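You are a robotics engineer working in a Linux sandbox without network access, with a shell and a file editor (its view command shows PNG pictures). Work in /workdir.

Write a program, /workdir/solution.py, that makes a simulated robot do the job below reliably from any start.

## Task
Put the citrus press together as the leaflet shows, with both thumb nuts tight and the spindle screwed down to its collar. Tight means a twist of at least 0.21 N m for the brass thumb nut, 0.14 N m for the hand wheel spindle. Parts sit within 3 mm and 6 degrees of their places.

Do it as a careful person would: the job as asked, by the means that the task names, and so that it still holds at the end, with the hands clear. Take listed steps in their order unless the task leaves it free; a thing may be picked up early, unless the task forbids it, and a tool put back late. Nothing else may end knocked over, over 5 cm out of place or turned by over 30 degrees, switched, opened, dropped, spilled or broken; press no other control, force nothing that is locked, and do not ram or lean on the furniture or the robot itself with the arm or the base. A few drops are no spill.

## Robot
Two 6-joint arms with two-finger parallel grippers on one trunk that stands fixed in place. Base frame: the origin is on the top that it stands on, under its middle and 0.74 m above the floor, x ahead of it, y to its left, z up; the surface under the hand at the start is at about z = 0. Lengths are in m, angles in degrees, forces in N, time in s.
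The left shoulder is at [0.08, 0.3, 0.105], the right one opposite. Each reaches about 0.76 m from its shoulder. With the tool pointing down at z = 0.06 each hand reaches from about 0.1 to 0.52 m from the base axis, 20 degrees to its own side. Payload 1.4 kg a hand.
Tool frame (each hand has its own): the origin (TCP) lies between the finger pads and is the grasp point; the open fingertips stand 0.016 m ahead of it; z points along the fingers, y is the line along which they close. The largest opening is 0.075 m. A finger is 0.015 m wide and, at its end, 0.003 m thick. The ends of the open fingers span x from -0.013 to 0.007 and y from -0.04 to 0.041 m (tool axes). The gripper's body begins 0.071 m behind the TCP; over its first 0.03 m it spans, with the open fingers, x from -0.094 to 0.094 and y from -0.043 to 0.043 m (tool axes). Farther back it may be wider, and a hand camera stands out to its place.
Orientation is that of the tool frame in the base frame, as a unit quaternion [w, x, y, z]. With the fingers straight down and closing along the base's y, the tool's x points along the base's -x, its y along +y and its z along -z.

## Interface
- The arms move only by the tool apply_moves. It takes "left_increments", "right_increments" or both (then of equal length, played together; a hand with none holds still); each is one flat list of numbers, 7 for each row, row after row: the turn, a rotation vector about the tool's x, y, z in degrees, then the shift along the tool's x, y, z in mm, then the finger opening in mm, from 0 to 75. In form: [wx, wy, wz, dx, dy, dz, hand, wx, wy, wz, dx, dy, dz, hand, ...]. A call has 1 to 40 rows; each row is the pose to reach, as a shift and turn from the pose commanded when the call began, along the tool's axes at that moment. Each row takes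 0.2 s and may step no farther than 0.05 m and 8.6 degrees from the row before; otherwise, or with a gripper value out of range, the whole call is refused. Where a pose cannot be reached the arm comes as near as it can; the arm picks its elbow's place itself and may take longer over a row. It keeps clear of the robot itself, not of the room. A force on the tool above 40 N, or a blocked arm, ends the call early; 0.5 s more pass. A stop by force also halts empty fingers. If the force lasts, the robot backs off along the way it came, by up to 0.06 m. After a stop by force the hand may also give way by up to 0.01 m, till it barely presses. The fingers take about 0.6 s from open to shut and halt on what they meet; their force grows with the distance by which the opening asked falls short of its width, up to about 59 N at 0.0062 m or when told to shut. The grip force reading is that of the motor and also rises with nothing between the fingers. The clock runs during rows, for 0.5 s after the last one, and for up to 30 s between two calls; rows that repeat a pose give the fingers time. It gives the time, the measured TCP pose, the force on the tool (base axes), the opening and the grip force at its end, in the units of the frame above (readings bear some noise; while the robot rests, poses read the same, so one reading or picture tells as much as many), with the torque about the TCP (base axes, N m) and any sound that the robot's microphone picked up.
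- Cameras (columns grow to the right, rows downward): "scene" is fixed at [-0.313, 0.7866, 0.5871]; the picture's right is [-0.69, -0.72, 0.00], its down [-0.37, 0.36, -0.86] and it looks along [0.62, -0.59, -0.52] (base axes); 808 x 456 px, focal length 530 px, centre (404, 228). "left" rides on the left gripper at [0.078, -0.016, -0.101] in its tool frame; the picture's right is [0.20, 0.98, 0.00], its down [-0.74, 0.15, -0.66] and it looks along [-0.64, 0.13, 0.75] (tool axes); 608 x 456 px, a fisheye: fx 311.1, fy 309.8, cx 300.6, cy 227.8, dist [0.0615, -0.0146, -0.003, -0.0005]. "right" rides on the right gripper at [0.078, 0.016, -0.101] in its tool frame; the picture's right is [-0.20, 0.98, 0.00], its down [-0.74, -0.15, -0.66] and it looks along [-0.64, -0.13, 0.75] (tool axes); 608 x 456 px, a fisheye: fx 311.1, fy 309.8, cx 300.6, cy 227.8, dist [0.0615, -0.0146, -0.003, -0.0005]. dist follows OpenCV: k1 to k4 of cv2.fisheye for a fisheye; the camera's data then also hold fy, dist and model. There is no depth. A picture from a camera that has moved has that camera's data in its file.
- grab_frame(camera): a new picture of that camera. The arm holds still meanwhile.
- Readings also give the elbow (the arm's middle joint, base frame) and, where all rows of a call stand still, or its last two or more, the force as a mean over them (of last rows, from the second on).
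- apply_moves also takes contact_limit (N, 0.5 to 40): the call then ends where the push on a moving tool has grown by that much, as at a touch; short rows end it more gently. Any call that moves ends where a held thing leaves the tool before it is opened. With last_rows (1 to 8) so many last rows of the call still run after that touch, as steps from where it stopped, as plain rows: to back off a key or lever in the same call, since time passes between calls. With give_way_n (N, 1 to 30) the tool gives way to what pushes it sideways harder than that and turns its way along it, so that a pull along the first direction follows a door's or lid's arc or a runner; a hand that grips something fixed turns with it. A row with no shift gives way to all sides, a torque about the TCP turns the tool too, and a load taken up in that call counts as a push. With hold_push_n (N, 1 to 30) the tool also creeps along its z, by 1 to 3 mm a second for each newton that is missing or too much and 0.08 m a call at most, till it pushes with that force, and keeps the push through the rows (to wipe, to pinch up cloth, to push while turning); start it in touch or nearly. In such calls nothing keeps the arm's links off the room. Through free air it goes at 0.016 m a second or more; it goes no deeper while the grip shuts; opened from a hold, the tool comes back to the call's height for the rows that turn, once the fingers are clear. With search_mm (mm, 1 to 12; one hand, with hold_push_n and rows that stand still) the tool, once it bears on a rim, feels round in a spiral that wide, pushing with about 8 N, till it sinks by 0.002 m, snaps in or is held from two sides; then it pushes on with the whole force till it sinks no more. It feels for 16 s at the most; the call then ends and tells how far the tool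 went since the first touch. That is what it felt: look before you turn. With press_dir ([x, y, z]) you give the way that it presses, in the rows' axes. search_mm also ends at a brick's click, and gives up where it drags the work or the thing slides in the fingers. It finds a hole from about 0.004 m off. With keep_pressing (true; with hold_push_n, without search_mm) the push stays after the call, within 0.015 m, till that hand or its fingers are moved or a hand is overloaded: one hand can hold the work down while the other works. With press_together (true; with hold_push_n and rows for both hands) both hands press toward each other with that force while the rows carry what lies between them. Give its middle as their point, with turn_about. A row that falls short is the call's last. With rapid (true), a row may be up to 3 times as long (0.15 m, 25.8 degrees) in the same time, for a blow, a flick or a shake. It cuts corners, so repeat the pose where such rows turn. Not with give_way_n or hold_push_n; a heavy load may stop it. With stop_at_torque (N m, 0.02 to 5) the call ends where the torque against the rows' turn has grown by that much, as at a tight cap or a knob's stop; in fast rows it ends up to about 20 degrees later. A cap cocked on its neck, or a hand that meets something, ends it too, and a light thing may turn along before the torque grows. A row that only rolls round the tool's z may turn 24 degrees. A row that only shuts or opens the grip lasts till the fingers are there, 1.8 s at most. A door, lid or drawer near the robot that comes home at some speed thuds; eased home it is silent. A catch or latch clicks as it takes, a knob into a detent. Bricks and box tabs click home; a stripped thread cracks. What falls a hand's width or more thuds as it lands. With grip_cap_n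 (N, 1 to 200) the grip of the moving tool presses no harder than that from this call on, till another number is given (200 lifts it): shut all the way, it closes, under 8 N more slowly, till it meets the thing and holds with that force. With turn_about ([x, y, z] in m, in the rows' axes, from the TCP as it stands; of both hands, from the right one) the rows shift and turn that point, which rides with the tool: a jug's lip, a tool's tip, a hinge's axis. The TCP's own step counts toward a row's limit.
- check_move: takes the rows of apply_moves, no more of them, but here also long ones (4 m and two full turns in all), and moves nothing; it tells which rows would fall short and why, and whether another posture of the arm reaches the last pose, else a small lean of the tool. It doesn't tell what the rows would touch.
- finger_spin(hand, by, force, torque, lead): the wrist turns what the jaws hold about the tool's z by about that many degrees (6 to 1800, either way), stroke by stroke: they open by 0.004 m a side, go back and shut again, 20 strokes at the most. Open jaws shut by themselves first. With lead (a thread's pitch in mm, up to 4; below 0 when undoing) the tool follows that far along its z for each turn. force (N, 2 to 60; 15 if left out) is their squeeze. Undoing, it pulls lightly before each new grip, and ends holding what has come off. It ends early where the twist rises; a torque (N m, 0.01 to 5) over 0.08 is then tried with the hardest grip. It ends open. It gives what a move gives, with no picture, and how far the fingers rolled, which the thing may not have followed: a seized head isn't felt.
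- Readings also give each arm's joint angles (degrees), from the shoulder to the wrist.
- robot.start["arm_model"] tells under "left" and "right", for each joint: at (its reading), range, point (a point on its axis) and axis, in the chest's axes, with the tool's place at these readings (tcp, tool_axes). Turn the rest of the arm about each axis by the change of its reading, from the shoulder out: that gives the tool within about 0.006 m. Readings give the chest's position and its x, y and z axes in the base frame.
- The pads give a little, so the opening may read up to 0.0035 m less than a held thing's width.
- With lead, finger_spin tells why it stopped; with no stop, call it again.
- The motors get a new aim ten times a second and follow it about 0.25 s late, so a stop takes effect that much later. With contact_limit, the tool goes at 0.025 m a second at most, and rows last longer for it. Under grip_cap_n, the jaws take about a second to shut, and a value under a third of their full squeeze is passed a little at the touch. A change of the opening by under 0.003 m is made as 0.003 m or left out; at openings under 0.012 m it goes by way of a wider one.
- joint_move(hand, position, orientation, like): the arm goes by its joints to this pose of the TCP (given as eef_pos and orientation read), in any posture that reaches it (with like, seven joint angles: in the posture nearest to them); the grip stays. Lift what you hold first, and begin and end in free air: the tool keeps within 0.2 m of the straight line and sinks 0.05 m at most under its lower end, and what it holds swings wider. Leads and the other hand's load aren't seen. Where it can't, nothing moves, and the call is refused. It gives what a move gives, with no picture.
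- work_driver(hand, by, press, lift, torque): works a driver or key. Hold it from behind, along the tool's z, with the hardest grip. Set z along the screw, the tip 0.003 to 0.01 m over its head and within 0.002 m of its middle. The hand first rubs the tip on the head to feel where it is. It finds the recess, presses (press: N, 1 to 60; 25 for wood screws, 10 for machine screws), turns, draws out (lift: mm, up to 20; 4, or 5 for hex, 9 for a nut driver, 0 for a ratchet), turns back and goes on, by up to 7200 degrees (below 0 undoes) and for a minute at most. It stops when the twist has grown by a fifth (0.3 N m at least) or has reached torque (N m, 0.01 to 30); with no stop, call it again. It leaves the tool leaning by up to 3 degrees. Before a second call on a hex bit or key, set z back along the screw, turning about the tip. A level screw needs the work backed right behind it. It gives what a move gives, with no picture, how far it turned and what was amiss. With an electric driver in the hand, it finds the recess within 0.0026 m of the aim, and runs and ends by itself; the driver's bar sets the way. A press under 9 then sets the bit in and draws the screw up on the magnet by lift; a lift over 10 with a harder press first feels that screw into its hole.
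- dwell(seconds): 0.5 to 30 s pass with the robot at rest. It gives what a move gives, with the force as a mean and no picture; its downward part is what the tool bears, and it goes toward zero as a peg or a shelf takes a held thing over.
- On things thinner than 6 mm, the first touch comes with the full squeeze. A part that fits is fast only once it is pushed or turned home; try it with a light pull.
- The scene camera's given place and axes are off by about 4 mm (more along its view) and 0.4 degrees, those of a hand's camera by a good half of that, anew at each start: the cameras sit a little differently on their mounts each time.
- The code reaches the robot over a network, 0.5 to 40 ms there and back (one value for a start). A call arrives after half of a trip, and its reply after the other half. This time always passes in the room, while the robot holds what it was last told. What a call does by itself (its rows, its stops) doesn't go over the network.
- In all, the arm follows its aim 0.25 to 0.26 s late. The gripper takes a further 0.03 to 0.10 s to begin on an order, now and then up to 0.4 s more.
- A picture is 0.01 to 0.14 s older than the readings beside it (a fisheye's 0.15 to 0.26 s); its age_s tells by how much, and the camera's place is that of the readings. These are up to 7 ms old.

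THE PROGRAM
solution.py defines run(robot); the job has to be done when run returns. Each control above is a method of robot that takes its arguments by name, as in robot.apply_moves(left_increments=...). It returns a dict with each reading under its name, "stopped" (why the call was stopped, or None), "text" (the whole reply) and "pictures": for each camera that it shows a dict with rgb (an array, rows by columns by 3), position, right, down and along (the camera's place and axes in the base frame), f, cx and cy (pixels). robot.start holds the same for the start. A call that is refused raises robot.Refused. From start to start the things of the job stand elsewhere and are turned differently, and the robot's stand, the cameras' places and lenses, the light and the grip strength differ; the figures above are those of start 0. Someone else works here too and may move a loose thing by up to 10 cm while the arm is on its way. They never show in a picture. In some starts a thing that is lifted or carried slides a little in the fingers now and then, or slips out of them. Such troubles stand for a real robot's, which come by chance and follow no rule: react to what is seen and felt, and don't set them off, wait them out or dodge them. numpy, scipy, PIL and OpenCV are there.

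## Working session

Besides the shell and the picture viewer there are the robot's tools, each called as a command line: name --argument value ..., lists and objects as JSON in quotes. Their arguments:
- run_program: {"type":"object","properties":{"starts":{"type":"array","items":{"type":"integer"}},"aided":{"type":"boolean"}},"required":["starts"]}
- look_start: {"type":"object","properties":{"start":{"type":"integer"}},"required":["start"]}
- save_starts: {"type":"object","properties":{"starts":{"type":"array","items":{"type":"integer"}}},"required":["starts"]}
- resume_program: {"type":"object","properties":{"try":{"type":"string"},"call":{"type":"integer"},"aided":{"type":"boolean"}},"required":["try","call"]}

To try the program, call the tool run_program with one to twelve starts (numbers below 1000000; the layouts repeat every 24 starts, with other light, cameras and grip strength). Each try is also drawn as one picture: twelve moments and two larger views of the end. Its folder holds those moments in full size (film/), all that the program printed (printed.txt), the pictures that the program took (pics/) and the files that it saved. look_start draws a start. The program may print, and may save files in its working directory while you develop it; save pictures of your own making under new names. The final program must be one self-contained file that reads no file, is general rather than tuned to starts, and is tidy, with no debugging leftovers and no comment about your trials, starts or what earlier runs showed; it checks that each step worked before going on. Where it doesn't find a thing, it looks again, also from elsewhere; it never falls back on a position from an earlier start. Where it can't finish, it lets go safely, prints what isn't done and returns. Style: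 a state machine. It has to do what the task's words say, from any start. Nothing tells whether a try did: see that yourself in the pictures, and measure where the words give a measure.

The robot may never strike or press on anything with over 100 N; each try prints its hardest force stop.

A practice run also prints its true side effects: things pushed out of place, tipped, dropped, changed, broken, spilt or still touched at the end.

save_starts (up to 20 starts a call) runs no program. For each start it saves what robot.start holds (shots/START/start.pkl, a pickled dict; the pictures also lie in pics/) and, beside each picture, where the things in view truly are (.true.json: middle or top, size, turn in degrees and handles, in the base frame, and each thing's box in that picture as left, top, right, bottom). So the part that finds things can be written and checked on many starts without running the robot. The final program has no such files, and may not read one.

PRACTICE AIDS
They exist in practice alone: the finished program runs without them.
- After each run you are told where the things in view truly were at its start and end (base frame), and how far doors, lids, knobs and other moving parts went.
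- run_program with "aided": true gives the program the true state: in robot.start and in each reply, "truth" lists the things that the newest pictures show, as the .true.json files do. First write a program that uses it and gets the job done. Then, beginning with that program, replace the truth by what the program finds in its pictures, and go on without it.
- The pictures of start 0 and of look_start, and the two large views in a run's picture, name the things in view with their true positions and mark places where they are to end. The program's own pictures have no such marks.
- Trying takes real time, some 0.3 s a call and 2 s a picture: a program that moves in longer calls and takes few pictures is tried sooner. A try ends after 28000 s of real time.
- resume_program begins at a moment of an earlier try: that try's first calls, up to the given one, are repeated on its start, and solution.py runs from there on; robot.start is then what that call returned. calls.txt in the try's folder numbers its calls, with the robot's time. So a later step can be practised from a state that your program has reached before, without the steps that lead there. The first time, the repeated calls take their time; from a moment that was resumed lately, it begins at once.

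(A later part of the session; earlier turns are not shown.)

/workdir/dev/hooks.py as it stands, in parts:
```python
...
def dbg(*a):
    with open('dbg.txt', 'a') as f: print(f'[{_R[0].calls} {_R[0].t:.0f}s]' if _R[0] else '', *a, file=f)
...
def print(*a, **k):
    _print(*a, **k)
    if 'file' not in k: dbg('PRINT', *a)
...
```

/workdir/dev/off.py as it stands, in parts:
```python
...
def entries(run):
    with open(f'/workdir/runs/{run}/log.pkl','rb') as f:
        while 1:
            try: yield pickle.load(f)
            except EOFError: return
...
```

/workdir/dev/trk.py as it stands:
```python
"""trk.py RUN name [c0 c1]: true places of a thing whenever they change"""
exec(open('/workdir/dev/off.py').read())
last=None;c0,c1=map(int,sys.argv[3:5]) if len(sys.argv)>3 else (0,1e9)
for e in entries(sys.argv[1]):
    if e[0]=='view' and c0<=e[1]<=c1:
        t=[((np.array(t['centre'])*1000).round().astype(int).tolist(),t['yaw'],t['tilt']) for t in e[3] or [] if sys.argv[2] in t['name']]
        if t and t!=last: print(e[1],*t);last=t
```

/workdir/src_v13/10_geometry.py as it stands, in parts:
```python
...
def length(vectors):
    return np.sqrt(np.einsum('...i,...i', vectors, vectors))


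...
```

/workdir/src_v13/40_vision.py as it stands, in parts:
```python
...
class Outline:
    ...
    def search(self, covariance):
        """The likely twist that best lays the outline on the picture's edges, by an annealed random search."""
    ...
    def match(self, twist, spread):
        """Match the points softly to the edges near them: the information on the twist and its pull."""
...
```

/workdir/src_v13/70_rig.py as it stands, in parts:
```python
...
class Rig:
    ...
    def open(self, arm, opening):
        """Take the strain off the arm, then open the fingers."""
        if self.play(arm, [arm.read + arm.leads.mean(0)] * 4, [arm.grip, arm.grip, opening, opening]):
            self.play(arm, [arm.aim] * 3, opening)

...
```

run_program --starts '[56,72,91,75,84,74,107,100,89,101,90,94]' --aided true

```text
start 56: the program ran to its end; ended at 1870 s after 650 calls; force stops 0; side effects: none; picture: runs/024_start56/film.png
truly, at the start (base frame, m): press base middle [0.372, 0.182, 0.121], turned -90.0 degrees; steel juice cup middle [0.27, 0.344, 0.025], turned -161.0 degrees; yellow pulp sieve middle [0.223, 0.12, 0.013], turned -11.0 degrees; funnel cradle middle [0.096, 0.498, 0.006], turned -5.0 degrees; press funnel middle [0.23, 0.229, 0.022], turned -123.0 degrees; orange reamer cone middle [0.243, -0.113, 0.021], turned 74.0 degrees; press dome middle [0.356, -0.257, 0.029], turned -106.0 degrees; green yoke middle [0.387, 0.492, 0.007], turned -82.0 degrees; long black sleeve middle [0.457, 0.029, 0.055], turned -94.0 degrees; long black sleeve middle [0.453, -0.023, 0.055], turned -94.0 degrees; hand wheel spindle middle [0.515, -0.017, 0.015], turned -174.0 degrees; brass thumb nut middle [0.179, 0.023, 0.008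], turned -18.0 degrees; leaflet middle [0.561, 0.502, 0.133], turned -88.0 degrees; beech peg board middle [0.452, -0.032, 0.025], turned -94.0 degrees
truly, at the end (base frame, m): press base middle [0.371, 0.182, 0.121], turned -90.0 degrees; steel juice cup middle [0.371, 0.183, 0.043], turned -105.0 degrees; yellow pulp sieve middle [0.371, 0.182, 0.067], turned 25.0 degrees; funnel cradle middle [0.371, 0.182, 0.118], turned -90.0 degrees; press funnel middle [0.371, 0.182, 0.118], turned -178.0 degrees; press dome middle [0.37, 0.183, 0.159], turned -46.0 degrees; green yoke middle [0.37, 0.182, 0.221], turned -90.0 degrees; long black sleeve middle [0.37, 0.109, 0.169], turned -132.0 degrees; long black sleeve middle [0.371, 0.254, 0.169], turned -114.0 degrees; hand wheel spindle middle [0.37, 0.182, 0.229], turned -67.0 degrees; brass thumb nut middle [0.372, 0.254, 0.236], turned 97.0 degrees; brass thumb nut middle [0.371, 0.11, 0.236], turned -94.0 degrees
deliver: the cup is not in the hand
Looking again for the cup.
Looking again for the cup.
grasp: the fingers have not closed on the nut as they should
Looking again for the nut.
grasp: the left arm was stopped (stopped in row 7 (left hand): the held thing left the tool; the commanded pose is now the measured one)
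Looking again for the spindle.
The press is put together.
time 1870 cpu 133 left []

start 72: the program ran to its end; ended at 1886 s after 686 calls; force stops 0; side effects: none; picture: runs/024_start72/film.png
truly, at the start (base frame, m): press base middle [0.307, 0.029, 0.121], turned -95.0 degrees; steel juice cup middle [0.166, 0.151, 0.025], turned 4.0 degrees; yellow pulp sieve middle [0.282, 0.266, 0.013], turned -61.0 degrees; funnel cradle middle [0.167, 0.446, 0.006], turned -10.0 degrees; press funnel middle [0.138, -0.082, 0.022], turned -130.0 degrees; orange reamer cone middle [0.458, 0.072, 0.021], turned -145.0 degrees; press dome middle [0.346, -0.336, 0.029], turned 41.0 degrees; green yoke middle [0.417, 0.273, 0.007], turned -109.0 degrees; long black sleeve middle [0.419, -0.08, 0.055], turned -89.0 degrees; long black sleeve middle [0.42, -0.132, 0.055], turned -89.0 degrees; hand wheel spindle middle [0.22, -0.296, 0.016], turned -31.0 degrees; brass thumb nut middle [0.125, 0.09, 0.008], turned 0.0 degrees; brass thumb nut middle [0.589, 0.008, 0.008], turned 73.0 degrees; beech peg board middle [0.42, -0.142, 0.025], turned -89.0 degrees; leaflet middle [0.585, 0.399, 0.133], turned -93.0 degrees
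truly, at the end (base frame, m): press base middle [0.307, 0.029, 0.121], turned -95.0 degrees; steel juice cup middle [0.307, 0.029, 0.043], turned 105.0 degrees; yellow pulp sieve middle [0.307, 0.029, 0.067], turned -60.0 degrees; funnel cradle middle [0.307, 0.029, 0.118], turned -95.0 degrees; press funnel middle [0.306, 0.028, 0.118], turned -172.0 degrees; press dome middle [0.307, 0.031, 0.159], turned 34.0 degrees; green yoke middle [0.306, 0.029, 0.221], turned -95.0 degrees; long black sleeve middle [0.3, -0.043, 0.169], turned -50.0 degrees; long black sleeve middle [0.313, 0.101, 0.169], turned -46.0 degrees; hand wheel spindle middle [0.306, 0.029, 0.229], turned 145.0 degrees; brass thumb nut middle [0.313, 0.101, 0.236], turned 108.0 degrees; brass thumb nut middle [0.3, -0.043, 0.236], turned 81.0 degrees
deliver: the cup is not in the hand
Looking again for the cup.
deliver: the dome is not in the hand
Looking again for the dome.
Looking again for the dome.
check: the dome does not sit as it should
The press is put together.
time 1886 cpu 131 left []

start 91: the program ran to its end; ended at 1960 s after 708 calls; force stops 0; side effects: none; picture: runs/024_start91/film.png
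truly, at the start (base frame, m): press base middle [0.392, -0.045, 0.121], turned -164.0 degrees; yellow pulp sieve middle [0.206, 0.091, 0.013], turned -112.0 degrees; funnel cradle middle [0.32, 0.284, 0.006], turned -93.0 degrees; press funnel middle [0.168, -0.057, 0.022], turned -2.0 degrees; orange reamer cone middle [0.14, -0.166, 0.021], turned 8.0 degrees; press dome middle [0.318, -0.209, 0.029], turned -71.0 degrees; green yoke middle [0.401, 0.204, 0.007], turned -91.0 degrees; long black sleeve middle [0.408, -0.235, 0.055], turned -93.0 degrees; long black sleeve middle [0.405, -0.287, 0.055], turned -93.0 degrees; hand wheel spindle middle [0.212, -0.309, 0.016], turned 174.0 degrees; brass thumb nut middle [0.228, -0.142, 0.008], turned 8.0 degrees; brass thumb nut middle [0.506, -0.165, 0.008], turned -38.0 degrees; beech peg board middle [0.405, -0.297, 0.025], turned -93.0 degrees; leaflet middle [0.553, 0.286, 0.133], turned -85.0 degrees; gold top knob middle [0.42, 0.645, 0.022], turned 90.0 degrees; green tasting glass middle [0.33, 0.675, 0.033], turned 90.0 degrees
truly, at the end (base frame, m): press base middle [0.392, -0.046, 0.121], turned -164.0 degrees; steel juice cup middle [0.392, -0.045, 0.043], turned 35.0 degrees; yellow pulp sieve middle [0.392, -0.046, 0.067], turned -95.0 degrees; funnel cradle middle [0.393, -0.046, 0.118], turned -164.0 degrees; press funnel middle [0.392, -0.045, 0.118], turned 77.0 degrees; press dome middle [0.39, -0.046, 0.159], turned -31.0 degrees; green yoke middle [0.392, -0.046, 0.221], turned -164.0 degrees; long black sleeve middle [0.461, -0.026, 0.169], turned -8.0 degrees; long black sleeve middle [0.322, -0.066, 0.169], turned -6.0 degrees; hand wheel spindle middle [0.392, -0.046, 0.229],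 turned -117.0 degrees; brass thumb nut middle [0.461, -0.026, 0.236], turned 37.0 degrees; brass thumb nut middle [0.323, -0.066, 0.236], turned 11.0 degrees
deliver: the cup is not in the hand
Looking again for the cup.
deliver: the sieve is not in the hand
Looking again for the sieve.
Looking again for the sieve.
reach: the fingers do not get round the sieve
Looking again for the sieve.
Looking again for the sieve.
The press is put together.
time 1960 cpu 153 left []

start 75: the program ran to its end; ended at 1892 s after 687 calls; force stops 0; side effects: none; picture: runs/024_start75/film.png
truly, at the start (base frame, m): press base middle [0.324, -0.065, 0.121], turned 95.0 degrees; steel juice cup middle [0.17, -0.054, 0.025], turned 85.0 degrees; yellow pulp sieve middle [0.168, 0.095, 0.013], turned -14.0 degrees; funnel cradle middle [0.291, 0.157, 0.006], turned -99.0 degrees; press funnel middle [0.165, -0.193, 0.022], turned 168.0 degrees; orange reamer cone middle [0.375, -0.276, 0.021], turned -68.0 degrees; press dome middle [0.214, -0.526, 0.029], turned 4.0 degrees; green yoke middle [0.439, 0.122, 0.007], turned 88.0 degrees; long black sleeve middle [0.482, -0.326, 0.055], turned -98.0 degrees; hand wheel spindle middle [0.534, -0.496, 0.016], turned -6.0 degrees; brass thumb nut middle [0.339, -0.471, 0.008], turned -29.0 degrees; brass thumb nut middle [0.518, -0.157, 0.008], turned 140.0 degrees; beech peg board middle [0.473, -0.388, 0.025], turned -98.0 degrees; leaflet middle [0.589, 0.17, 0.133], turned -90.0 degrees; gold top knob middle [0.42, 0.545, 0.022], turned 90.0 degrees; green tasting glass middle [0.33, 0.575, 0.033], turned 90.0 degrees
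truly, at the end (base frame, m): press base middle [0.324, -0.065, 0.121], turned 95.0 degrees; steel juice cup middle [0.324, -0.065, 0.043], turned -41.0 degrees; funnel cradle middle [0.323, -0.065, 0.118], turned -85.0 degrees; press funnel middle [0.324, -0.065, 0.118], turned -133.0 degrees; orange reamer cone middle [0.324, -0.066, 0.147], turned 156.0 degrees; press dome middle [0.323, -0.065, 0.159], turned 61.0 degrees; green yoke middle [0.324, -0.066, 0.221], turned 95.0 degrees; long black sleeve middle [0.317, 0.006, 0.169], turned -21.0 degrees; long black sleeve middle [0.329, -0.137, 0.169], turned -46.0 degrees; hand wheel spindle middle [0.324, -0.066, 0.229], turned -158.0 degrees; brass thumb nut middle [0.318, 0.007, 0.236], turned 5.0 degrees; brass thumb nut middle [0.33, -0.137, 0.236], turned 158.0 degrees; blue tasting glass middle [0.23, 0.575, 0.033], turned 90.0 degrees
deliver: the cup is not in the hand
Looking again for the cup.
deliver: the cone is not in the hand
Looking again for the cone.
Looking again for the cone.
Looking again for the dome.
The press is put together.
time 1892 cpu 130 left []

start 84: the program ran to its end; ended at 2004 s after 688 calls; force stops 0; side effects: none; picture: runs/024_start84/film.png
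truly, at the start (base frame, m): press base middle [0.367, 0.198, 0.121], turned -5.0 degrees; steel juice cup middle [0.15, 0.412, 0.025], turned -147.0 degrees; yellow pulp sieve middle [0.133, 0.509, 0.013], turned -104.0 degrees; funnel cradle middle [0.33, 0.564, 0.006], turned -74.0 degrees; press funnel middle [0.167, -0.02, 0.022], turned 143.0 degrees; orange reamer cone middle [0.327, -0.003, 0.021], turned -88.0 degrees; press dome middle [0.432, -0.151, 0.029], turned 42.0 degrees; green yoke middle [0.449, 0.498, 0.007], turned -87.0 degrees; long black sleeve middle [0.425, 0.089, 0.055], turned -89.0 degrees; long black sleeve middle [0.427, 0.037, 0.055], turned -89.0 degrees; hand wheel spindle middle [0.218, -0.139, 0.016], turned 87.0 degrees; brass thumb nut middle [0.322, 0.425, 0.008], turned -66.0 degrees; brass thumb nut middle [0.251, 0.342, 0.008], turned -119.0 degrees; beech peg board middle [0.427, 0.027, 0.025], turned -89.0 degrees; leaflet middle [0.589, 0.556, 0.133], turned -89.0 degrees
truly, at the end (base frame, m): press base middle [0.367, 0.198, 0.121], turned -5.0 degrees; steel juice cup middle [0.365, 0.197, 0.043], turned 85.0 degrees; yellow pulp sieve middle [0.366, 0.197, 0.067], turned -168.0 degrees; funnel cradle middle [0.367, 0.198, 0.118], turned 175.0 degrees; press funnel middle [0.366, 0.199, 0.118], turned 156.0 degrees; orange reamer cone middle [0.367, 0.198, 0.147], turned 170.0 degrees; press dome middle [0.366, 0.199, 0.159], turned 82.0 degrees; green yoke middle [0.367, 0.197, 0.221], turned 174.0 degrees; long black sleeve middle [0.295, 0.205, 0.169], turned -110.0 degrees; long black sleeve middle [0.439, 0.192, 0.169], turned -137.0 degrees; hand wheel spindle middle [0.165, -0.258, 0.039], turned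 -130.0 degrees; brass thumb nut middle [0.295, 0.204, 0.236], turned -51.0 degrees; brass thumb nut middle [0.439, 0.191, 0.236], turned -73.0 degrees; beech peg board middle [0.426, 0.028, 0.025], turned -88.0 degrees
deliver: the cup is not in the hand
Looking again for the cup.
deliver: the spindle is not in the hand
Looking again for the spindle.
search: the spindle is not to be found
search: the spindle is not to be found
DEV STOP time
time 2004 cpu 194 left ['spindle']

start 74: the program ran to its end; ended at 1800 s after 660 calls; force stops 0; side effects: none; picture: runs/024_start74/film.png
truly, at the start (base frame, m): press base middle [0.246, 0.007, 0.121], turned -180.0 degrees; steel juice cup middle [0.187, 0.243, 0.025], turned -99.0 degrees; yellow pulp sieve middle [0.201, 0.368, 0.013], turned 15.0 degrees; funnel cradle middle [0.32, 0.323, 0.006], turned -88.0 degrees; press funnel middle [0.292, -0.126, 0.022], turned -63.0 degrees; press dome middle [0.247, -0.274, 0.029], turned 121.0 degrees; green yoke middle [0.426, 0.382, 0.007], turned 97.0 degrees; long black sleeve middle [0.404, -0.034, 0.055], turned -95.0 degrees; long black sleeve middle [0.4, -0.086, 0.055], turned -95.0 degrees; hand wheel spindle middle [0.463, 0.098, 0.016], turned 85.0 degrees; brass thumb nut middle [0.269, 0.105, 0.008], turned -91.0 degrees; brass thumb nut middle [0.498, 0.0, 0.008], turned 57.0 degrees; leaflet middle [0.569, 0.351, 0.133], turned -91.0 degrees; beech peg board middle [0.399, -0.096, 0.025], turned -95.0 degrees
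truly, at the end (base frame, m): press base middle [0.246, 0.007, 0.121], turned -180.0 degrees; steel juice cup middle [0.247, 0.007, 0.043], turned 165.0 degrees; yellow pulp sieve middle [0.246, 0.007, 0.067], turned -111.0 degrees; funnel cradle middle [0.247, 0.007, 0.118], turned -180.0 degrees; press funnel middle [0.247, 0.007, 0.118], turned -89.0 degrees; press dome middle [0.246, 0.006, 0.159], turned -161.0 degrees; green yoke middle [0.247, 0.008, 0.221], turned 0.0 degrees; long black sleeve middle [0.318, 0.007, 0.169], turned -135.0 degrees; hand wheel spindle middle [0.247, 0.008, 0.229], turned 165.0 degrees; brass thumb nut middle [0.174, 0.007, 0.236], turned 75.0 degrees; brass thumb nut middle [0.318, 0.007, 0.236], turned 24.0 degrees
Looking again for the cup.
deliver: the cup is not in the hand
Looking again for the cup.
deliver: the nut is not in the hand
Looking again for the nut.
deliver: the left hand finds no way there for the nut
deliver: the left hand finds no way there for the nut
The press is put together.
time 1800 cpu 121 left []

start 107: the program ran to its end; ended at 2001 s after 699 calls; force stops 0; side effects: none; picture: runs/024_start107/film.png
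truly, at the start (base frame, m): press base middle [0.239, 0.181, 0.121], turned -49.0 degrees; steel juice cup middle [0.185, 0.435, 0.025], turned -155.0 degrees; yellow pulp sieve middle [0.3, 0.462, 0.013], turned -8.0 degrees; funnel cradle middle [0.14, 0.603, 0.006], turned 6.0 degrees; press funnel middle [0.499, 0.289, 0.022], turned 23.0 degrees; orange reamer cone middle [0.239, 0.006, 0.021], turned -90.0 degrees; press dome middle [0.112, -0.145, 0.029], turned 52.0 degrees; green yoke middle [0.368, 0.674, 0.007], turned 108.0 degrees; long black sleeve middle [0.558, 0.132, 0.055], turned -116.0 degrees; long black sleeve middle [0.535, 0.085, 0.055], turned -116.0 degrees; hand wheel spindle middle [0.569, 0.037, 0.016], turned 82.0 degrees; brass thumb nut middle [0.375, -0.022, 0.008], turned 106.0 degrees; brass thumb nut middle [0.447, -0.059, 0.008], turned 166.0 degrees; beech peg board middle [0.531, 0.076, 0.025], turned -116.0 degrees; leaflet middle [0.591, 0.576, 0.133], turned -91.0 degrees
truly, at the end (base frame, m): press base middle [0.239, 0.181, 0.121], turned -49.0 degrees; steel juice cup middle [0.238, 0.181, 0.043], turned 140.0 degrees; yellow pulp sieve middle [0.239, 0.181, 0.067], turned 78.0 degrees; funnel cradle middle [0.238, 0.18, 0.118], turned -49.0 degrees; press funnel middle [0.238, 0.181, 0.118], turned -40.0 degrees; orange reamer cone middle [0.239, 0.181, 0.147], turned -65.0 degrees; press dome middle [0.238, 0.183, 0.159], turned 116.0 degrees; green yoke middle [0.238, 0.181, 0.221], turned -49.0 degrees; long black sleeve middle [0.285, 0.127, 0.169], turned -124.0 degrees; long black sleeve middle [0.191, 0.235, 0.169], turned -39.0 degrees; hand wheel spindle middle [0.238, 0.181, 0.234], turned -74.0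 degrees; brass thumb nut middle [0.192, 0.235, 0.236], turned -124.0 degrees; brass thumb nut middle [0.286, 0.126, 0.236], turned 138.0 degrees; beech peg board middle [0.505, 0.104, 0.025], turned -129.0 degrees
search: the spindle is not to be found
Looking again for the spindle.
DEV STOP time
time 2001 cpu 178 left ['spindle']

start 100: the program ran to its end; ended at 1901 s after 659 calls; force stops 0; side effects: none; picture: runs/024_start100/film.png
truly, at the start (base frame, m): press base middle [0.428, 0.25, 0.121], turned 168.0 degrees; steel juice cup middle [0.37, 0.088, 0.025], turned 137.0 degrees; yellow pulp sieve middle [0.488, 0.486, 0.013], turned 64.0 degrees; funnel cradle middle [0.601, 0.391, 0.006], turned -130.0 degrees; press funnel middle [0.193, 0.034, 0.022], turned 139.0 degrees; orange reamer cone middle [0.53, 0.006, 0.021], turned 26.0 degrees; press dome middle [0.056, -0.109, 0.029], turned 132.0 degrees; green yoke middle [0.677, 0.263, 0.007], turned -151.0 degrees; long black sleeve middle [0.341, -0.035, 0.055], turned -125.0 degrees; long black sleeve middle [0.311, -0.077, 0.055], turned -125.0 degrees; hand wheel spindle middle [0.355, -0.157, 0.016], turned -84.0 degrees; brass thumb nut middle [0.075, 0.157, 0.008], turned -73.0 degrees; brass thumb nut middle [0.297, 0.146, 0.008], turned 9.0 degrees; beech peg board middle [0.305, -0.085, 0.025], turned -125.0 degrees
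truly, at the end (base frame, m): press base middle [0.428, 0.25, 0.121], turned 168.0 degrees; steel juice cup middle [0.427, 0.251, 0.043], turned -43.0 degrees; yellow pulp sieve middle [0.428, 0.25, 0.067], turned -1.0 degrees; funnel cradle middle [0.428, 0.251, 0.118], turned 167.0 degrees; press funnel middle [0.428, 0.251, 0.118], turned 179.0 degrees; orange reamer cone middle [0.428, 0.25, 0.147], turned 104.0 degrees; press dome middle [0.427, 0.251, 0.159], turned -53.0 degrees; green yoke middle [0.429, 0.25, 0.221], turned 167.0 degrees; long black sleeve middle [0.357, 0.266, 0.169], turned -65.0 degrees; long black sleeve middle [0.499, 0.235, 0.169], turned -52.0 degrees; hand wheel spindle middle [0.429, 0.25, 0.229], turned -151.0 degrees; brass thumb nut middle [0.498, 0.235, 0.236], turned 118.0 degrees; brass thumb nut middle [0.358, 0.266, 0.236], turned -11.0 degrees
Looking again for the sieve.
lower: the cone does not go down
The press is put together.
time 1901 cpu 128 left []

start 89: the program ran to its end; ended at 1846 s after 623 calls; force stops 0; side effects: none; picture: runs/024_start89/film.png
truly, at the start (base frame, m): press base middle [0.47, 0.178, 0.121], turned 122.0 degrees; steel juice cup middle [0.449, 0.483, 0.025], turned -4.0 degrees; yellow pulp sieve middle [0.394, 0.347, 0.013], turned 67.0 degrees; funnel cradle middle [0.575, 0.391, 0.006], turned -110.0 degrees; press funnel middle [0.245, 0.148, 0.022], turned 43.0 degrees; orange reamer cone middle [0.507, -0.036, 0.021], turned -59.0 degrees; press dome middle [0.156, 0.034, 0.029], turned -86.0 degrees; green yoke middle [0.669, 0.284, 0.007], turned 52.0 degrees; long black sleeve middle [0.296, -0.053, 0.055], turned -148.0 degrees; long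 black sleeve middle [0.252, -0.08, 0.055], turned -148.0 degrees; hand wheel spindle middle [0.113, -0.11, 0.016], turned -69.0 degrees; brass thumb nut middle [0.372, 0.08, 0.008], turned 102.0 degrees; brass thumb nut middle [0.329, 0.257, 0.008], turned -11.0 degrees; beech peg board middle [0.243, -0.085, 0.025], turned -148.0 degrees
truly, at the end (base frame, m): press base middle [0.47, 0.178, 0.121], turned 122.0 degrees; steel juice cup middle [0.47, 0.179, 0.043], turned -2.0 degrees; yellow pulp sieve middle [0.47, 0.178, 0.067], turned 173.0 degrees; funnel cradle middle [0.47, 0.178, 0.118], turned -58.0 degrees; press funnel middle [0.47, 0.178, 0.118], turned 35.0 degrees; orange reamer cone middle [0.469, 0.178, 0.147], turned -27.0 degrees; press dome middle [0.469, 0.178, 0.159], turned -31.0 degrees; green yoke middle [0.47, 0.178, 0.221], turned -58.0 degrees; long black sleeve middle [0.508, 0.117, 0.169], turned -104.0 degrees; long black sleeve middle [0.432, 0.239, 0.169], turned -117.0 degrees; hand wheel spindle middle [0.47, 0.178, 0.229], turned -75.0 degrees; brass thumb nut middle [0.432, 0.239, 0.236], turned 81.0 degrees; brass thumb nut middle [0.508, 0.117, 0.236], turned 36.0 degrees
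Looking again for the yoke.
The press is put together.
time 1846 cpu 179 left []

start 101: the program ran to its end; ended at 1876 s after 703 calls; force stops 0; side effects: none; picture: runs/024_start101/film.png
truly, at the start (base frame, m): press base middle [0.486, 0.036, 0.121], turned -34.0 degrees; steel juice cup middle [0.299, 0.143, 0.025], turned 115.0 degrees; yellow pulp sieve middle [0.551, 0.172, 0.013], turned 148.0 degrees; funnel cradle middle [0.58, 0.374, 0.006], turned -111.0 degrees; press funnel middle [0.366, 0.317, 0.022], turned -17.0 degrees; orange reamer cone middle [0.047, 0.101, 0.021], turned 168.0 degrees; press dome middle [0.335, -0.08, 0.029], turned -169.0 degrees; green yoke middle [0.671, 0.273, 0.007], turned -126.0 degrees; long black sleeve middle [0.221, 0.018, 0.055], turned -113.0 degrees; hand wheel spindle middle [0.248, -0.175, 0.016], turned -29.0 degrees; brass thumb nut middle [0.068, -0.169, 0.008], turned -45.0 degrees; brass thumb nut middle [0.425, -0.063, 0.008], turned -116.0 degrees; beech peg board middle [0.217, 0.009, 0.025], turned -113.0 degrees; leaflet middle [0.808, 0.186, 0.133], turned -137.0 degrees
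truly, at the end (base frame, m): press base middle [0.486, 0.036, 0.121], turned -34.0 degrees; steel juice cup middle [0.485, 0.037, 0.043], turned 51.0 degrees; yellow pulp sieve middle [0.486, 0.036, 0.067], turned 137.0 degrees; funnel cradle middle [0.486, 0.036, 0.118], turned 146.0 degrees; press funnel middle [0.485, 0.037, 0.118], turned -126.0 degrees; press dome middle [0.483, 0.037, 0.159], turned -113.0 degrees; green yoke middle [0.486, 0.036, 0.221], turned 147.0 degrees; long black sleeve middle [0.426, 0.077, 0.169], turned -101.0 degrees; long black sleeve middle [0.546, -0.004, 0.169], turned -139.0 degrees; hand wheel spindle middle [0.486, 0.036, 0.229], turned -78.0 degrees; brass thumb nut middle [0.546, -0.004, 0.236], turned 41.0 degrees; brass thumb nut middle [0.426, 0.076, 0.236], turned -107.0 degrees
reach: the left arm was stopped (left hand out of reach, approached as far as the arm can: row 11 (row 11: the arm would meet the robot's body; short by 0.006 m and 0.0 degrees))
The press is put together.
time 1876 cpu 156 left []

start 90: the program ran to its end; ended at 1756 s after 607 calls; force stops 0; side effects: none; picture: runs/024_start90/film.png
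truly, at the start (base frame, m): press base middle [0.225, 0.169, 0.121], turned -178.0 degrees; steel juice cup middle [0.51, 0.209, 0.025], turned 90.0 degrees; yellow pulp sieve middle [0.407, 0.272, 0.013], turned -19.0 degrees; funnel cradle middle [0.231, 0.45, 0.006], turned -65.0 degrees; press funnel middle [0.175, -0.004, 0.022], turned -88.0 degrees; orange reamer cone middle [0.213, -0.162, 0.021], turned -98.0 degrees; press dome middle [0.329, -0.151, 0.029], turned -175.0 degrees; green yoke middle [0.408, 0.485, 0.007], turned -93.0 degrees; long black sleeve middle [0.464, 0.001, 0.055], turned -103.0 degrees; long black sleeve middle [0.452, -0.05, 0.055], turned -103.0 degrees; hand wheel spindle middle [0.496, -0.107, 0.021], turned 180.0 degrees; brass thumb nut middle [0.288, -0.239, 0.008], turned 176.0 degrees; brass thumb nut middle [0.339, 0.012, 0.008], turned -20.0 degrees; beech peg board middle [0.449, -0.06, 0.025], turned -103.0 degrees; leaflet middle [0.58, 0.479, 0.133], turned -94.0 degrees
truly, at the end (base frame, m): press base middle [0.225, 0.169, 0.121], turned -178.0 degrees; steel juice cup middle [0.224, 0.169, 0.043], turned 123.0 degrees; yellow pulp sieve middle [0.225, 0.169, 0.067], turned 156.0 degrees; funnel cradle middle [0.224, 0.169, 0.118], turned -178.0 degrees; press funnel middle [0.224, 0.169, 0.118], turned -85.0 degrees; press dome middle [0.223, 0.167, 0.159], turned -91.0 degrees; green yoke middle [0.224, 0.169, 0.221], turned -178.0 degrees; long black sleeve middle [0.152, 0.165, 0.169], turned 10.0 degrees; long black sleeve middle [0.296, 0.172, 0.169], turned -103.0 degrees; hand wheel spindle middle [0.224, 0.169, 0.229], turned -120.0 degrees; brass thumb nut middle [0.153, 0.166, 0.236], turned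 175.0 degrees; brass thumb nut middle [0.297, 0.171, 0.236], turned -34.0 degrees
The press is put together.
time 1756 cpu 104 left []

start 94: the program ran to its end; ended at 1648 s after 583 calls; force stops 0; side effects: none; picture: runs/024_start94/film.png
truly, at the start (base frame, m): press base middle [0.237, 0.174, 0.121], turned -180.0 degrees; steel juice cup middle [0.494, 0.089, 0.025], turned -140.0 degrees; yellow pulp sieve middle [0.179, 0.435, 0.013], turned 149.0 degrees; funnel cradle middle [0.329, 0.367, 0.006], turned -81.0 degrees; press funnel middle [0.27, -0.05, 0.022], turned 104.0 degrees; orange reamer cone middle [0.093, -0.071, 0.021], turned 8.0 degrees; press dome middle [0.343, -0.257, 0.029], turned -179.0 degrees; green yoke middle [0.421, 0.455, 0.007], turned -94.0 degrees; long black sleeve middle [0.363, 0.033, 0.055], turned -77.0 degrees; long black sleeve middle [0.375, -0.018, 0.055], turned -77.0 degrees; hand wheel spindle middle [0.241, -0.269, 0.016], turned -58.0 degrees; brass thumb nut middle [0.252, 0.063, 0.008], turned 33.0 degrees; brass thumb nut middle [0.425, -0.217, 0.008], turned -103.0 degrees; leaflet middle [0.572, 0.505, 0.133], turned -89.0 degrees; beech peg board middle [0.377, -0.028, 0.025], turned -77.0 degrees
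truly, at the end (base frame, m): press base middle [0.237, 0.174, 0.121], turned -180.0 degrees; steel juice cup middle [0.237, 0.173, 0.043], turned -144.0 degrees; yellow pulp sieve middle [0.238, 0.174, 0.067], turned 6.0 degrees; funnel cradle middle [0.238, 0.174, 0.118], turned -180.0 degrees; press funnel middle [0.237, 0.174, 0.118], turned -153.0 degrees; press dome middle [0.237, 0.172, 0.159], turned -81.0 degrees; green yoke middle [0.236, 0.174, 0.221], turned -180.0 degrees; long black sleeve middle [0.165, 0.174, 0.169], turned 13.0 degrees; long black sleeve middle [0.308, 0.174, 0.169], turned -30.0 degrees; hand wheel spindle middle [0.236, 0.174, 0.229], turned -58.0 degrees; brass thumb nut middle [0.309, 0.174, 0.236], turned 6.0 degrees; brass thumb nut middle [0.165, 0.174, 0.236], turned 173.0 degrees
The press is put together.
time 1648 cpu 93 left []
```

```bash
cd /workdir; cat > dev/domes.py <<'EOF'
exec(open('/workdir/dev/off.py').read())
import os,re
for run in sorted(os.listdir('runs')):
    if not re.match(sys.argv[1],run): continue
    tr={};base=None
    for e in entries(run):
        if e[0]=='view' and e[3]:
            for t in e[3]:
                c=np.array(t['centre'])*1000
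                if t['name']=='press base': base=c
            for t in e[3]:
                c=np.array(t['centre'])*1000
                for n,z in (('press dome',159),('press funnel',118),('orange reamer cone',147),('steel juice cup',43),('yellow pulp sieve',67)):
                    if t['name']==n and abs(c[2]-z)<1.5 and base is not None and length((c-base)[:2])<10: tr.setdefault(n[-4:],[]).append(tuple((c-base)[:2].round().astype(int).tolist()))
    d=open(f'runs/{run}/dbg.txt').read();m=re.search(r'reach dome(.*?)reach sleeve',d,re.S)
    s=re.findall(r'sits rise (\S+) aside (\S+)',m.group(1))[-1] if m else ''
    h=re.findall(r'hover (\[.*?\])',m.group(1))[-1:] if m else ''
    def u(l): return [x for i,x in enumerate(l) if i==0 or x!=l[i-1]]
    print(run,'dome',u(tr.get('dome',[])),'seen',s,h,'| fun',tr.get('nnel',[None])[-1],'cone',tr.get('cone',[None])[-1],'cup',tr.get(' cup',[None])[-1],'sie',tr.get('ieve',[None])[-1])
EOF
python3 dev/domes.py '02[134]'
```

```text
021_start48 dome [(-2, -1), (-1, -1)] seen ('0.3', '1.1') ['[-0.65 -0.05  2.75]'] | fun (-1, 0) cone (-1, 1) cup (0, -1) sie (0, -2)
021_start49 dome [(-2, 0)] seen ('-0.7', '0.9') ['[-0.29 -0.54  1.68]'] | fun (-1, 0) cone (-2, 1) cup (-1, -1) sie (-1, 0)
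021_start50 dome [(1, -1), (1, 0), (1, -1), (1, 0), (1, -1)] seen ('0.2', '0.7') ['[-0.03  0.24  1.77]'] | fun (0, 0) cone (-1, 1) cup (1, 0) sie (0, 1)
021_start51 dome [(0, 0), (1, 0), (0, 0), (1, 0), (0, 0), (1, 0), (0, 0)] seen ('0.9', '0.5') ['[-0.07  0.77  1.45]'] | fun (0, 0) cone (-1, -1) cup (0, 0) sie (0, -1)
021_start53 dome [(-1, 3), (-2, 3), (-1, 3), (-2, 3)] seen ('0.6', '2.1') ['[-1.16  1.03  0.68]'] | fun (-1, 1) cone (-1, 2) cup (0, 0) sie (1, 0)
021_start54 dome [(-1, -1)] seen ('0.0', '0.8') ['[ 0.2  -0.28  1.31]'] | fun (0, -1) cone (0, 0) cup (1, -1) sie (0, 0)
021_start55 dome [(1, 0), (0, 1), (1, 1), (0, 1), (1, 1)] seen ('0.1', '0.6') ['[-0.13  0.64  2.33]'] | fun (0, 0) cone (0, 0) cup (1, -1) sie (1, -1)
021_start62 dome [(-1, 2), (0, 2), (-1, 2), (0, 2), (-1, 2)] seen ('0.4', '1.2') ['[-0.43  0.26  2.21]'] | fun (-1, 0) cone (-1, 0) cup (1, 1) sie (0, 0)
021_start65 dome [(0, 0)] seen ('0.3', '0.4') ['[ 0.2  -0.    0.84]'] | fun (-2, 0) cone (0, 0) cup (0, 1) sie (0, 0)
021_start66 dome [(-1, -2), (-1, -1), (-1, -2), (0, -2)] seen ('-0.3', '1.1') ['[ 0.25 -0.16  2.18]'] | fun (0, 0) cone (0, -1) cup (0, -1) sie (1, -1)
021_start83 dome [(0, 1), (1, 1), (0, 1), (1, 1), (0, 1)] seen ('0.5', '0.6') ['[0.34 0.31 3.27]'] | fun (-1, 1) cone (0, 0) cup (0, 1) sie (0, 0)
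023_start54 dome [(0, 0)] seen ('0.4', '0.2') ['[-0.06 -0.18  1.78]'] | fun (0, 0) cone (0, 0) cup (1, 0) sie (1, -1)
023_start56 dome [] seen   | fun None cone None cup None sie None
023_start58 dome [(0, 1), (-1, 1)] seen ('0.6', '0.3') ['[-0.19 -0.4   1.12]'] | fun (0, 1) cone (-2, 1) cup (1, 0) sie (1, 1)
023_start61 dome [(-1, -1), (0, -1), (-1, -1), (0, -1), (-1, -1), (0, -1), (-1, -1)] seen ('-0.2', '0.1') ['[0.61 0.12 4.6 ]'] | fun (0, -1) cone (1, -1) cup (-1, -1) sie (0, -1)
023_start64 dome [(-2, 0), (-2, 1), (-2, 0), (-2, 1), (-2, 0)] seen ('0.1', '0.9') ['[0.16 0.51 1.85]'] | fun (0, 0) cone (-1, 0) cup (-1, -1) sie (0, 0)
023_start67 dome [(0, 1), (0, 0), (0, 1)] seen ('0.9', '0.6') ['[-1.1  -0.33  1.78]'] | fun (0, 1) cone (0, 1) cup (0, 0) sie (-1, 0)
023_start68 dome [(-1, 0)] seen ('0.7', '0.3') ['[-0.29 -0.14  1.81]'] | fun (-1, 0) cone (0, -1) cup (0, 0) sie (1, 0)
023_start72 dome [] seen   | fun None cone None cup None sie None
023_start73 dome [(-1, 1), (0, 0)] seen ('1.2', '0.5') ['[ 0.04 -0.11  1.34]'] | fun (0, 0) cone (-1, 1) cup (-1, 0) sie (-1, -1)
023_start77 dome [(-1, 1), (-1, 0), (-1, 1), (-1, 0)] seen ('0.6', '1.6') ['[-0.39 -0.17  2.82]'] | fun (-1, 1) cone (-1, 1) cup (-1, 1) sie (0, 0)
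023_start79 dome [(1, 0)] seen ('0.3', '1.0') ['[0.44 0.21 1.28]'] | fun (-1, 0) cone (0, 0) cup (-1, 0) sie (-1, -1)
023_start86 dome [(1, 0), (2, 0), (1, 0), (1, 1), (2, 0), (2, 1)] seen ('0.9', '0.4') ['[-0.09  0.67  1.82]'] | fun (0, 0) cone (1, 0) cup (2, 0) sie (2, 0)
024_start100 dome [(-1, 1), (-1, 0), (-1, 1)] seen ('0.1', '0.7') ['[0.18 0.45 2.14]'] | fun (0, 1) cone (0, 0) cup (-1, 1) sie (0, 0)
024_start101 dome [(-2, 1), (-3, 1)] seen ('-0.4', '1.9') ['[-0.45 -0.04  3.06]'] | fun (-1, 1) cone (-1, 2) cup (-1, 1) sie (0, 0)
024_start107 dome [(-1, 3), (-1, 2)] seen ('-0.4', '1.9') ['[0.6  0.42 2.63]'] | fun (-1, 0) cone (0, 0) cup (-1, 0) sie (0, 0)
024_start56 dome [(-1, 1)] seen ('0.0', '0.9') ['[0.38 0.75 1.55]'] | fun (0, 0) cone (0, 1) cup (0, 1) sie (0, 0)
024_start72 dome [(0, -3), (0, 1), (0, 2)] seen ('-0.5', '0.7') ['[0.35 0.4  1.69]'] | fun (-1, -1) cone (-1, -1) cup (0, 0) sie (0, 0)
024_start74 dome [(0, -1), (0, 0), (0, -1)] seen ('0.3', '0.7') ['[-0.69 -0.04  1.87]'] | fun (1, 0) cone (0, 0) cup (1, 0) sie (0, 0)
024_start75 dome [(-1, -1), (-1, 0)] seen ('0.3', '0.3') ['[ 0.51 -0.2   1.11]'] | fun (0, 0) cone (0, -1) cup (0, 0) sie (0, 0)
024_start84 dome [(-1, 1)] seen ('1.2', '1.3') ['[0.09 0.27 2.77]'] | fun (-1, 1) cone (0, 0) cup (-2, -1) sie (-1, -1)
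024_start89 dome [(-1, 0)] seen ('0.2', '0.9') ['[-0.47  0.06  0.78]'] | fun (0, 0) cone (-1, 0) cup (0, 1) sie (0, 0)
024_start90 dome [(-2, -2), (-2, -1), (-2, -2), (-2, -1), (-2, -2), (-2, -1), (-2, -2)] seen ('0.1', '1.1') ['[ 0.07 -0.24  1.63]'] | fun (-1, 0) cone (-2, -1) cup (-1, 0) sie (0, 0)
024_start91 dome [(-2, -1), (-2, 0)] seen ('-0.9', '0.4') ['[ 0.13 -0.66  1.94]'] | fun (0, 1) cone (-1, 1) cup (0, 1) sie (0, 0)
024_start94 dome [(-1, -2), (0, -2), (0, -1), (0, -2)] seen ('0.1', '0.7') ['[-0.06 -0.4   0.56]'] | fun (0, 0) cone (-1, -1) cup (0, -1) sie (1, 0)
```

```bash
cd /workdir; grep -E "PRINT|reach |search|find_|gripped|TEST" runs/024_start107/dbg.txt | cut -c1-130; python3 dev/trk.py 024_start84 spindle | tail -5
```

```text
[4 9s] find_base cpu 1
[45 119s] find_parts cpu 13
[102 332s] reach cup left tilt 20 w 56  cpu 58
[109 355s]   gripped cup 55.5 of 56
[121 378s] reach sieve left tilt 10 w 59  cpu 62
[127 395s]   gripped sieve 57.4 of 59
[140 422s] reach cradle left tilt 38 w 8  cpu 66
[149 441s]   gripped cradle 7.4 of 8
[169 479s] reach funnel left tilt 30 w 3.5  cpu 72
[176 498s]   gripped funnel 3.4 of 3.5
[191 522s] reach cone left tilt 30 w 45  cpu 75
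[197 535s]   gripped cone 45.3 of 45
[213 565s] reach dome left tilt 30 w 19.6  cpu 80
[220 584s]   gripped dome 18.6 of 19.6
[233 605s] reach sleeve right tilt 60 w 18.2  cpu 82
[242 628s]   gripped sleeve 17.8 of 18.2
[261 666s] reach sleeve left tilt 45 w 18.2  cpu 85
[269 689s]   gripped sleeve 17.9 of 18.2
[287 720s] reach yoke left tilt 38 w 34  cpu 88
[293 740s]   gripped yoke 33.0 of 34
[315 777s] reach nut right tilt 38 w 28 relay cpu 117
[324 823s]   gripped nut 26.1 of 28
[330 837s] reach nut right tilt 68 w 28  cpu 118
[336 848s]   gripped nut 26.6 of 28
[438 1200s] reach nut right tilt 48 w 28  cpu 123
[447 1218s]   gripped nut 26.2 of 28
[539 1540s] search cpu 130
[604 1731s] PRINT search: the spindle is not to be found
[604 1731s] search cpu 163
[611 1754s] reach peg board right tilt 48 w 7.4 relay cpu 168
[622 1784s]   gripped peg board 8.3 of 7.4
[625 1790s] reach spindle right tilt 30 w 48 relay cpu 170
[631 1801s]   gripped spindle 48.0 of 48
[637 1815s] PRINT Looking again for the spindle.
[637 1815s] search cpu 172
[643 1831s] reach spindle right tilt 68 w 48  cpu 174
[650 1843s]   gripped spindle 47.7 of 48
7 ([218, -139, 16], 87.0, 72)
497 ([165, -258, 39], -130.0, 180)
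```

```bash
cd /workdir; ls; wc -l src/*.py; cat build.sh; diff -rq src src_v13
```

```text
__pycache__
build.sh
dev
pics
runs
shots
solution.py
src
src_v10
src_v11
src_v12
src_v13
src_v5
src_v6
src_v7
src_v8
src_v9
start0
    30 src/00_head.py
   231 src/10_geometry.py
   168 src/20_parts.py
   226 src/30_arm.py
   232 src/40_vision.py
   360 src/50_scene.py
   382 src/60_planner.py
   175 src/70_rig.py
    97 src/80_lookout.py
   638 src/90_job.py
  2539 total
#!/bin/bash
# ./build.sh            -> final solution.py
# ./build.sh dev [test] -> solution.py with logging hooks (and a test file)
cd /workdir
if [ "$1" = dev ]; then cat src/*.py dev/hooks.py $2 > solution.py; else cat src/*.py | grep -v '^ *dbg(' > solution.py; fi
python3 -m py_compile solution.py && wc -l solution.py
```

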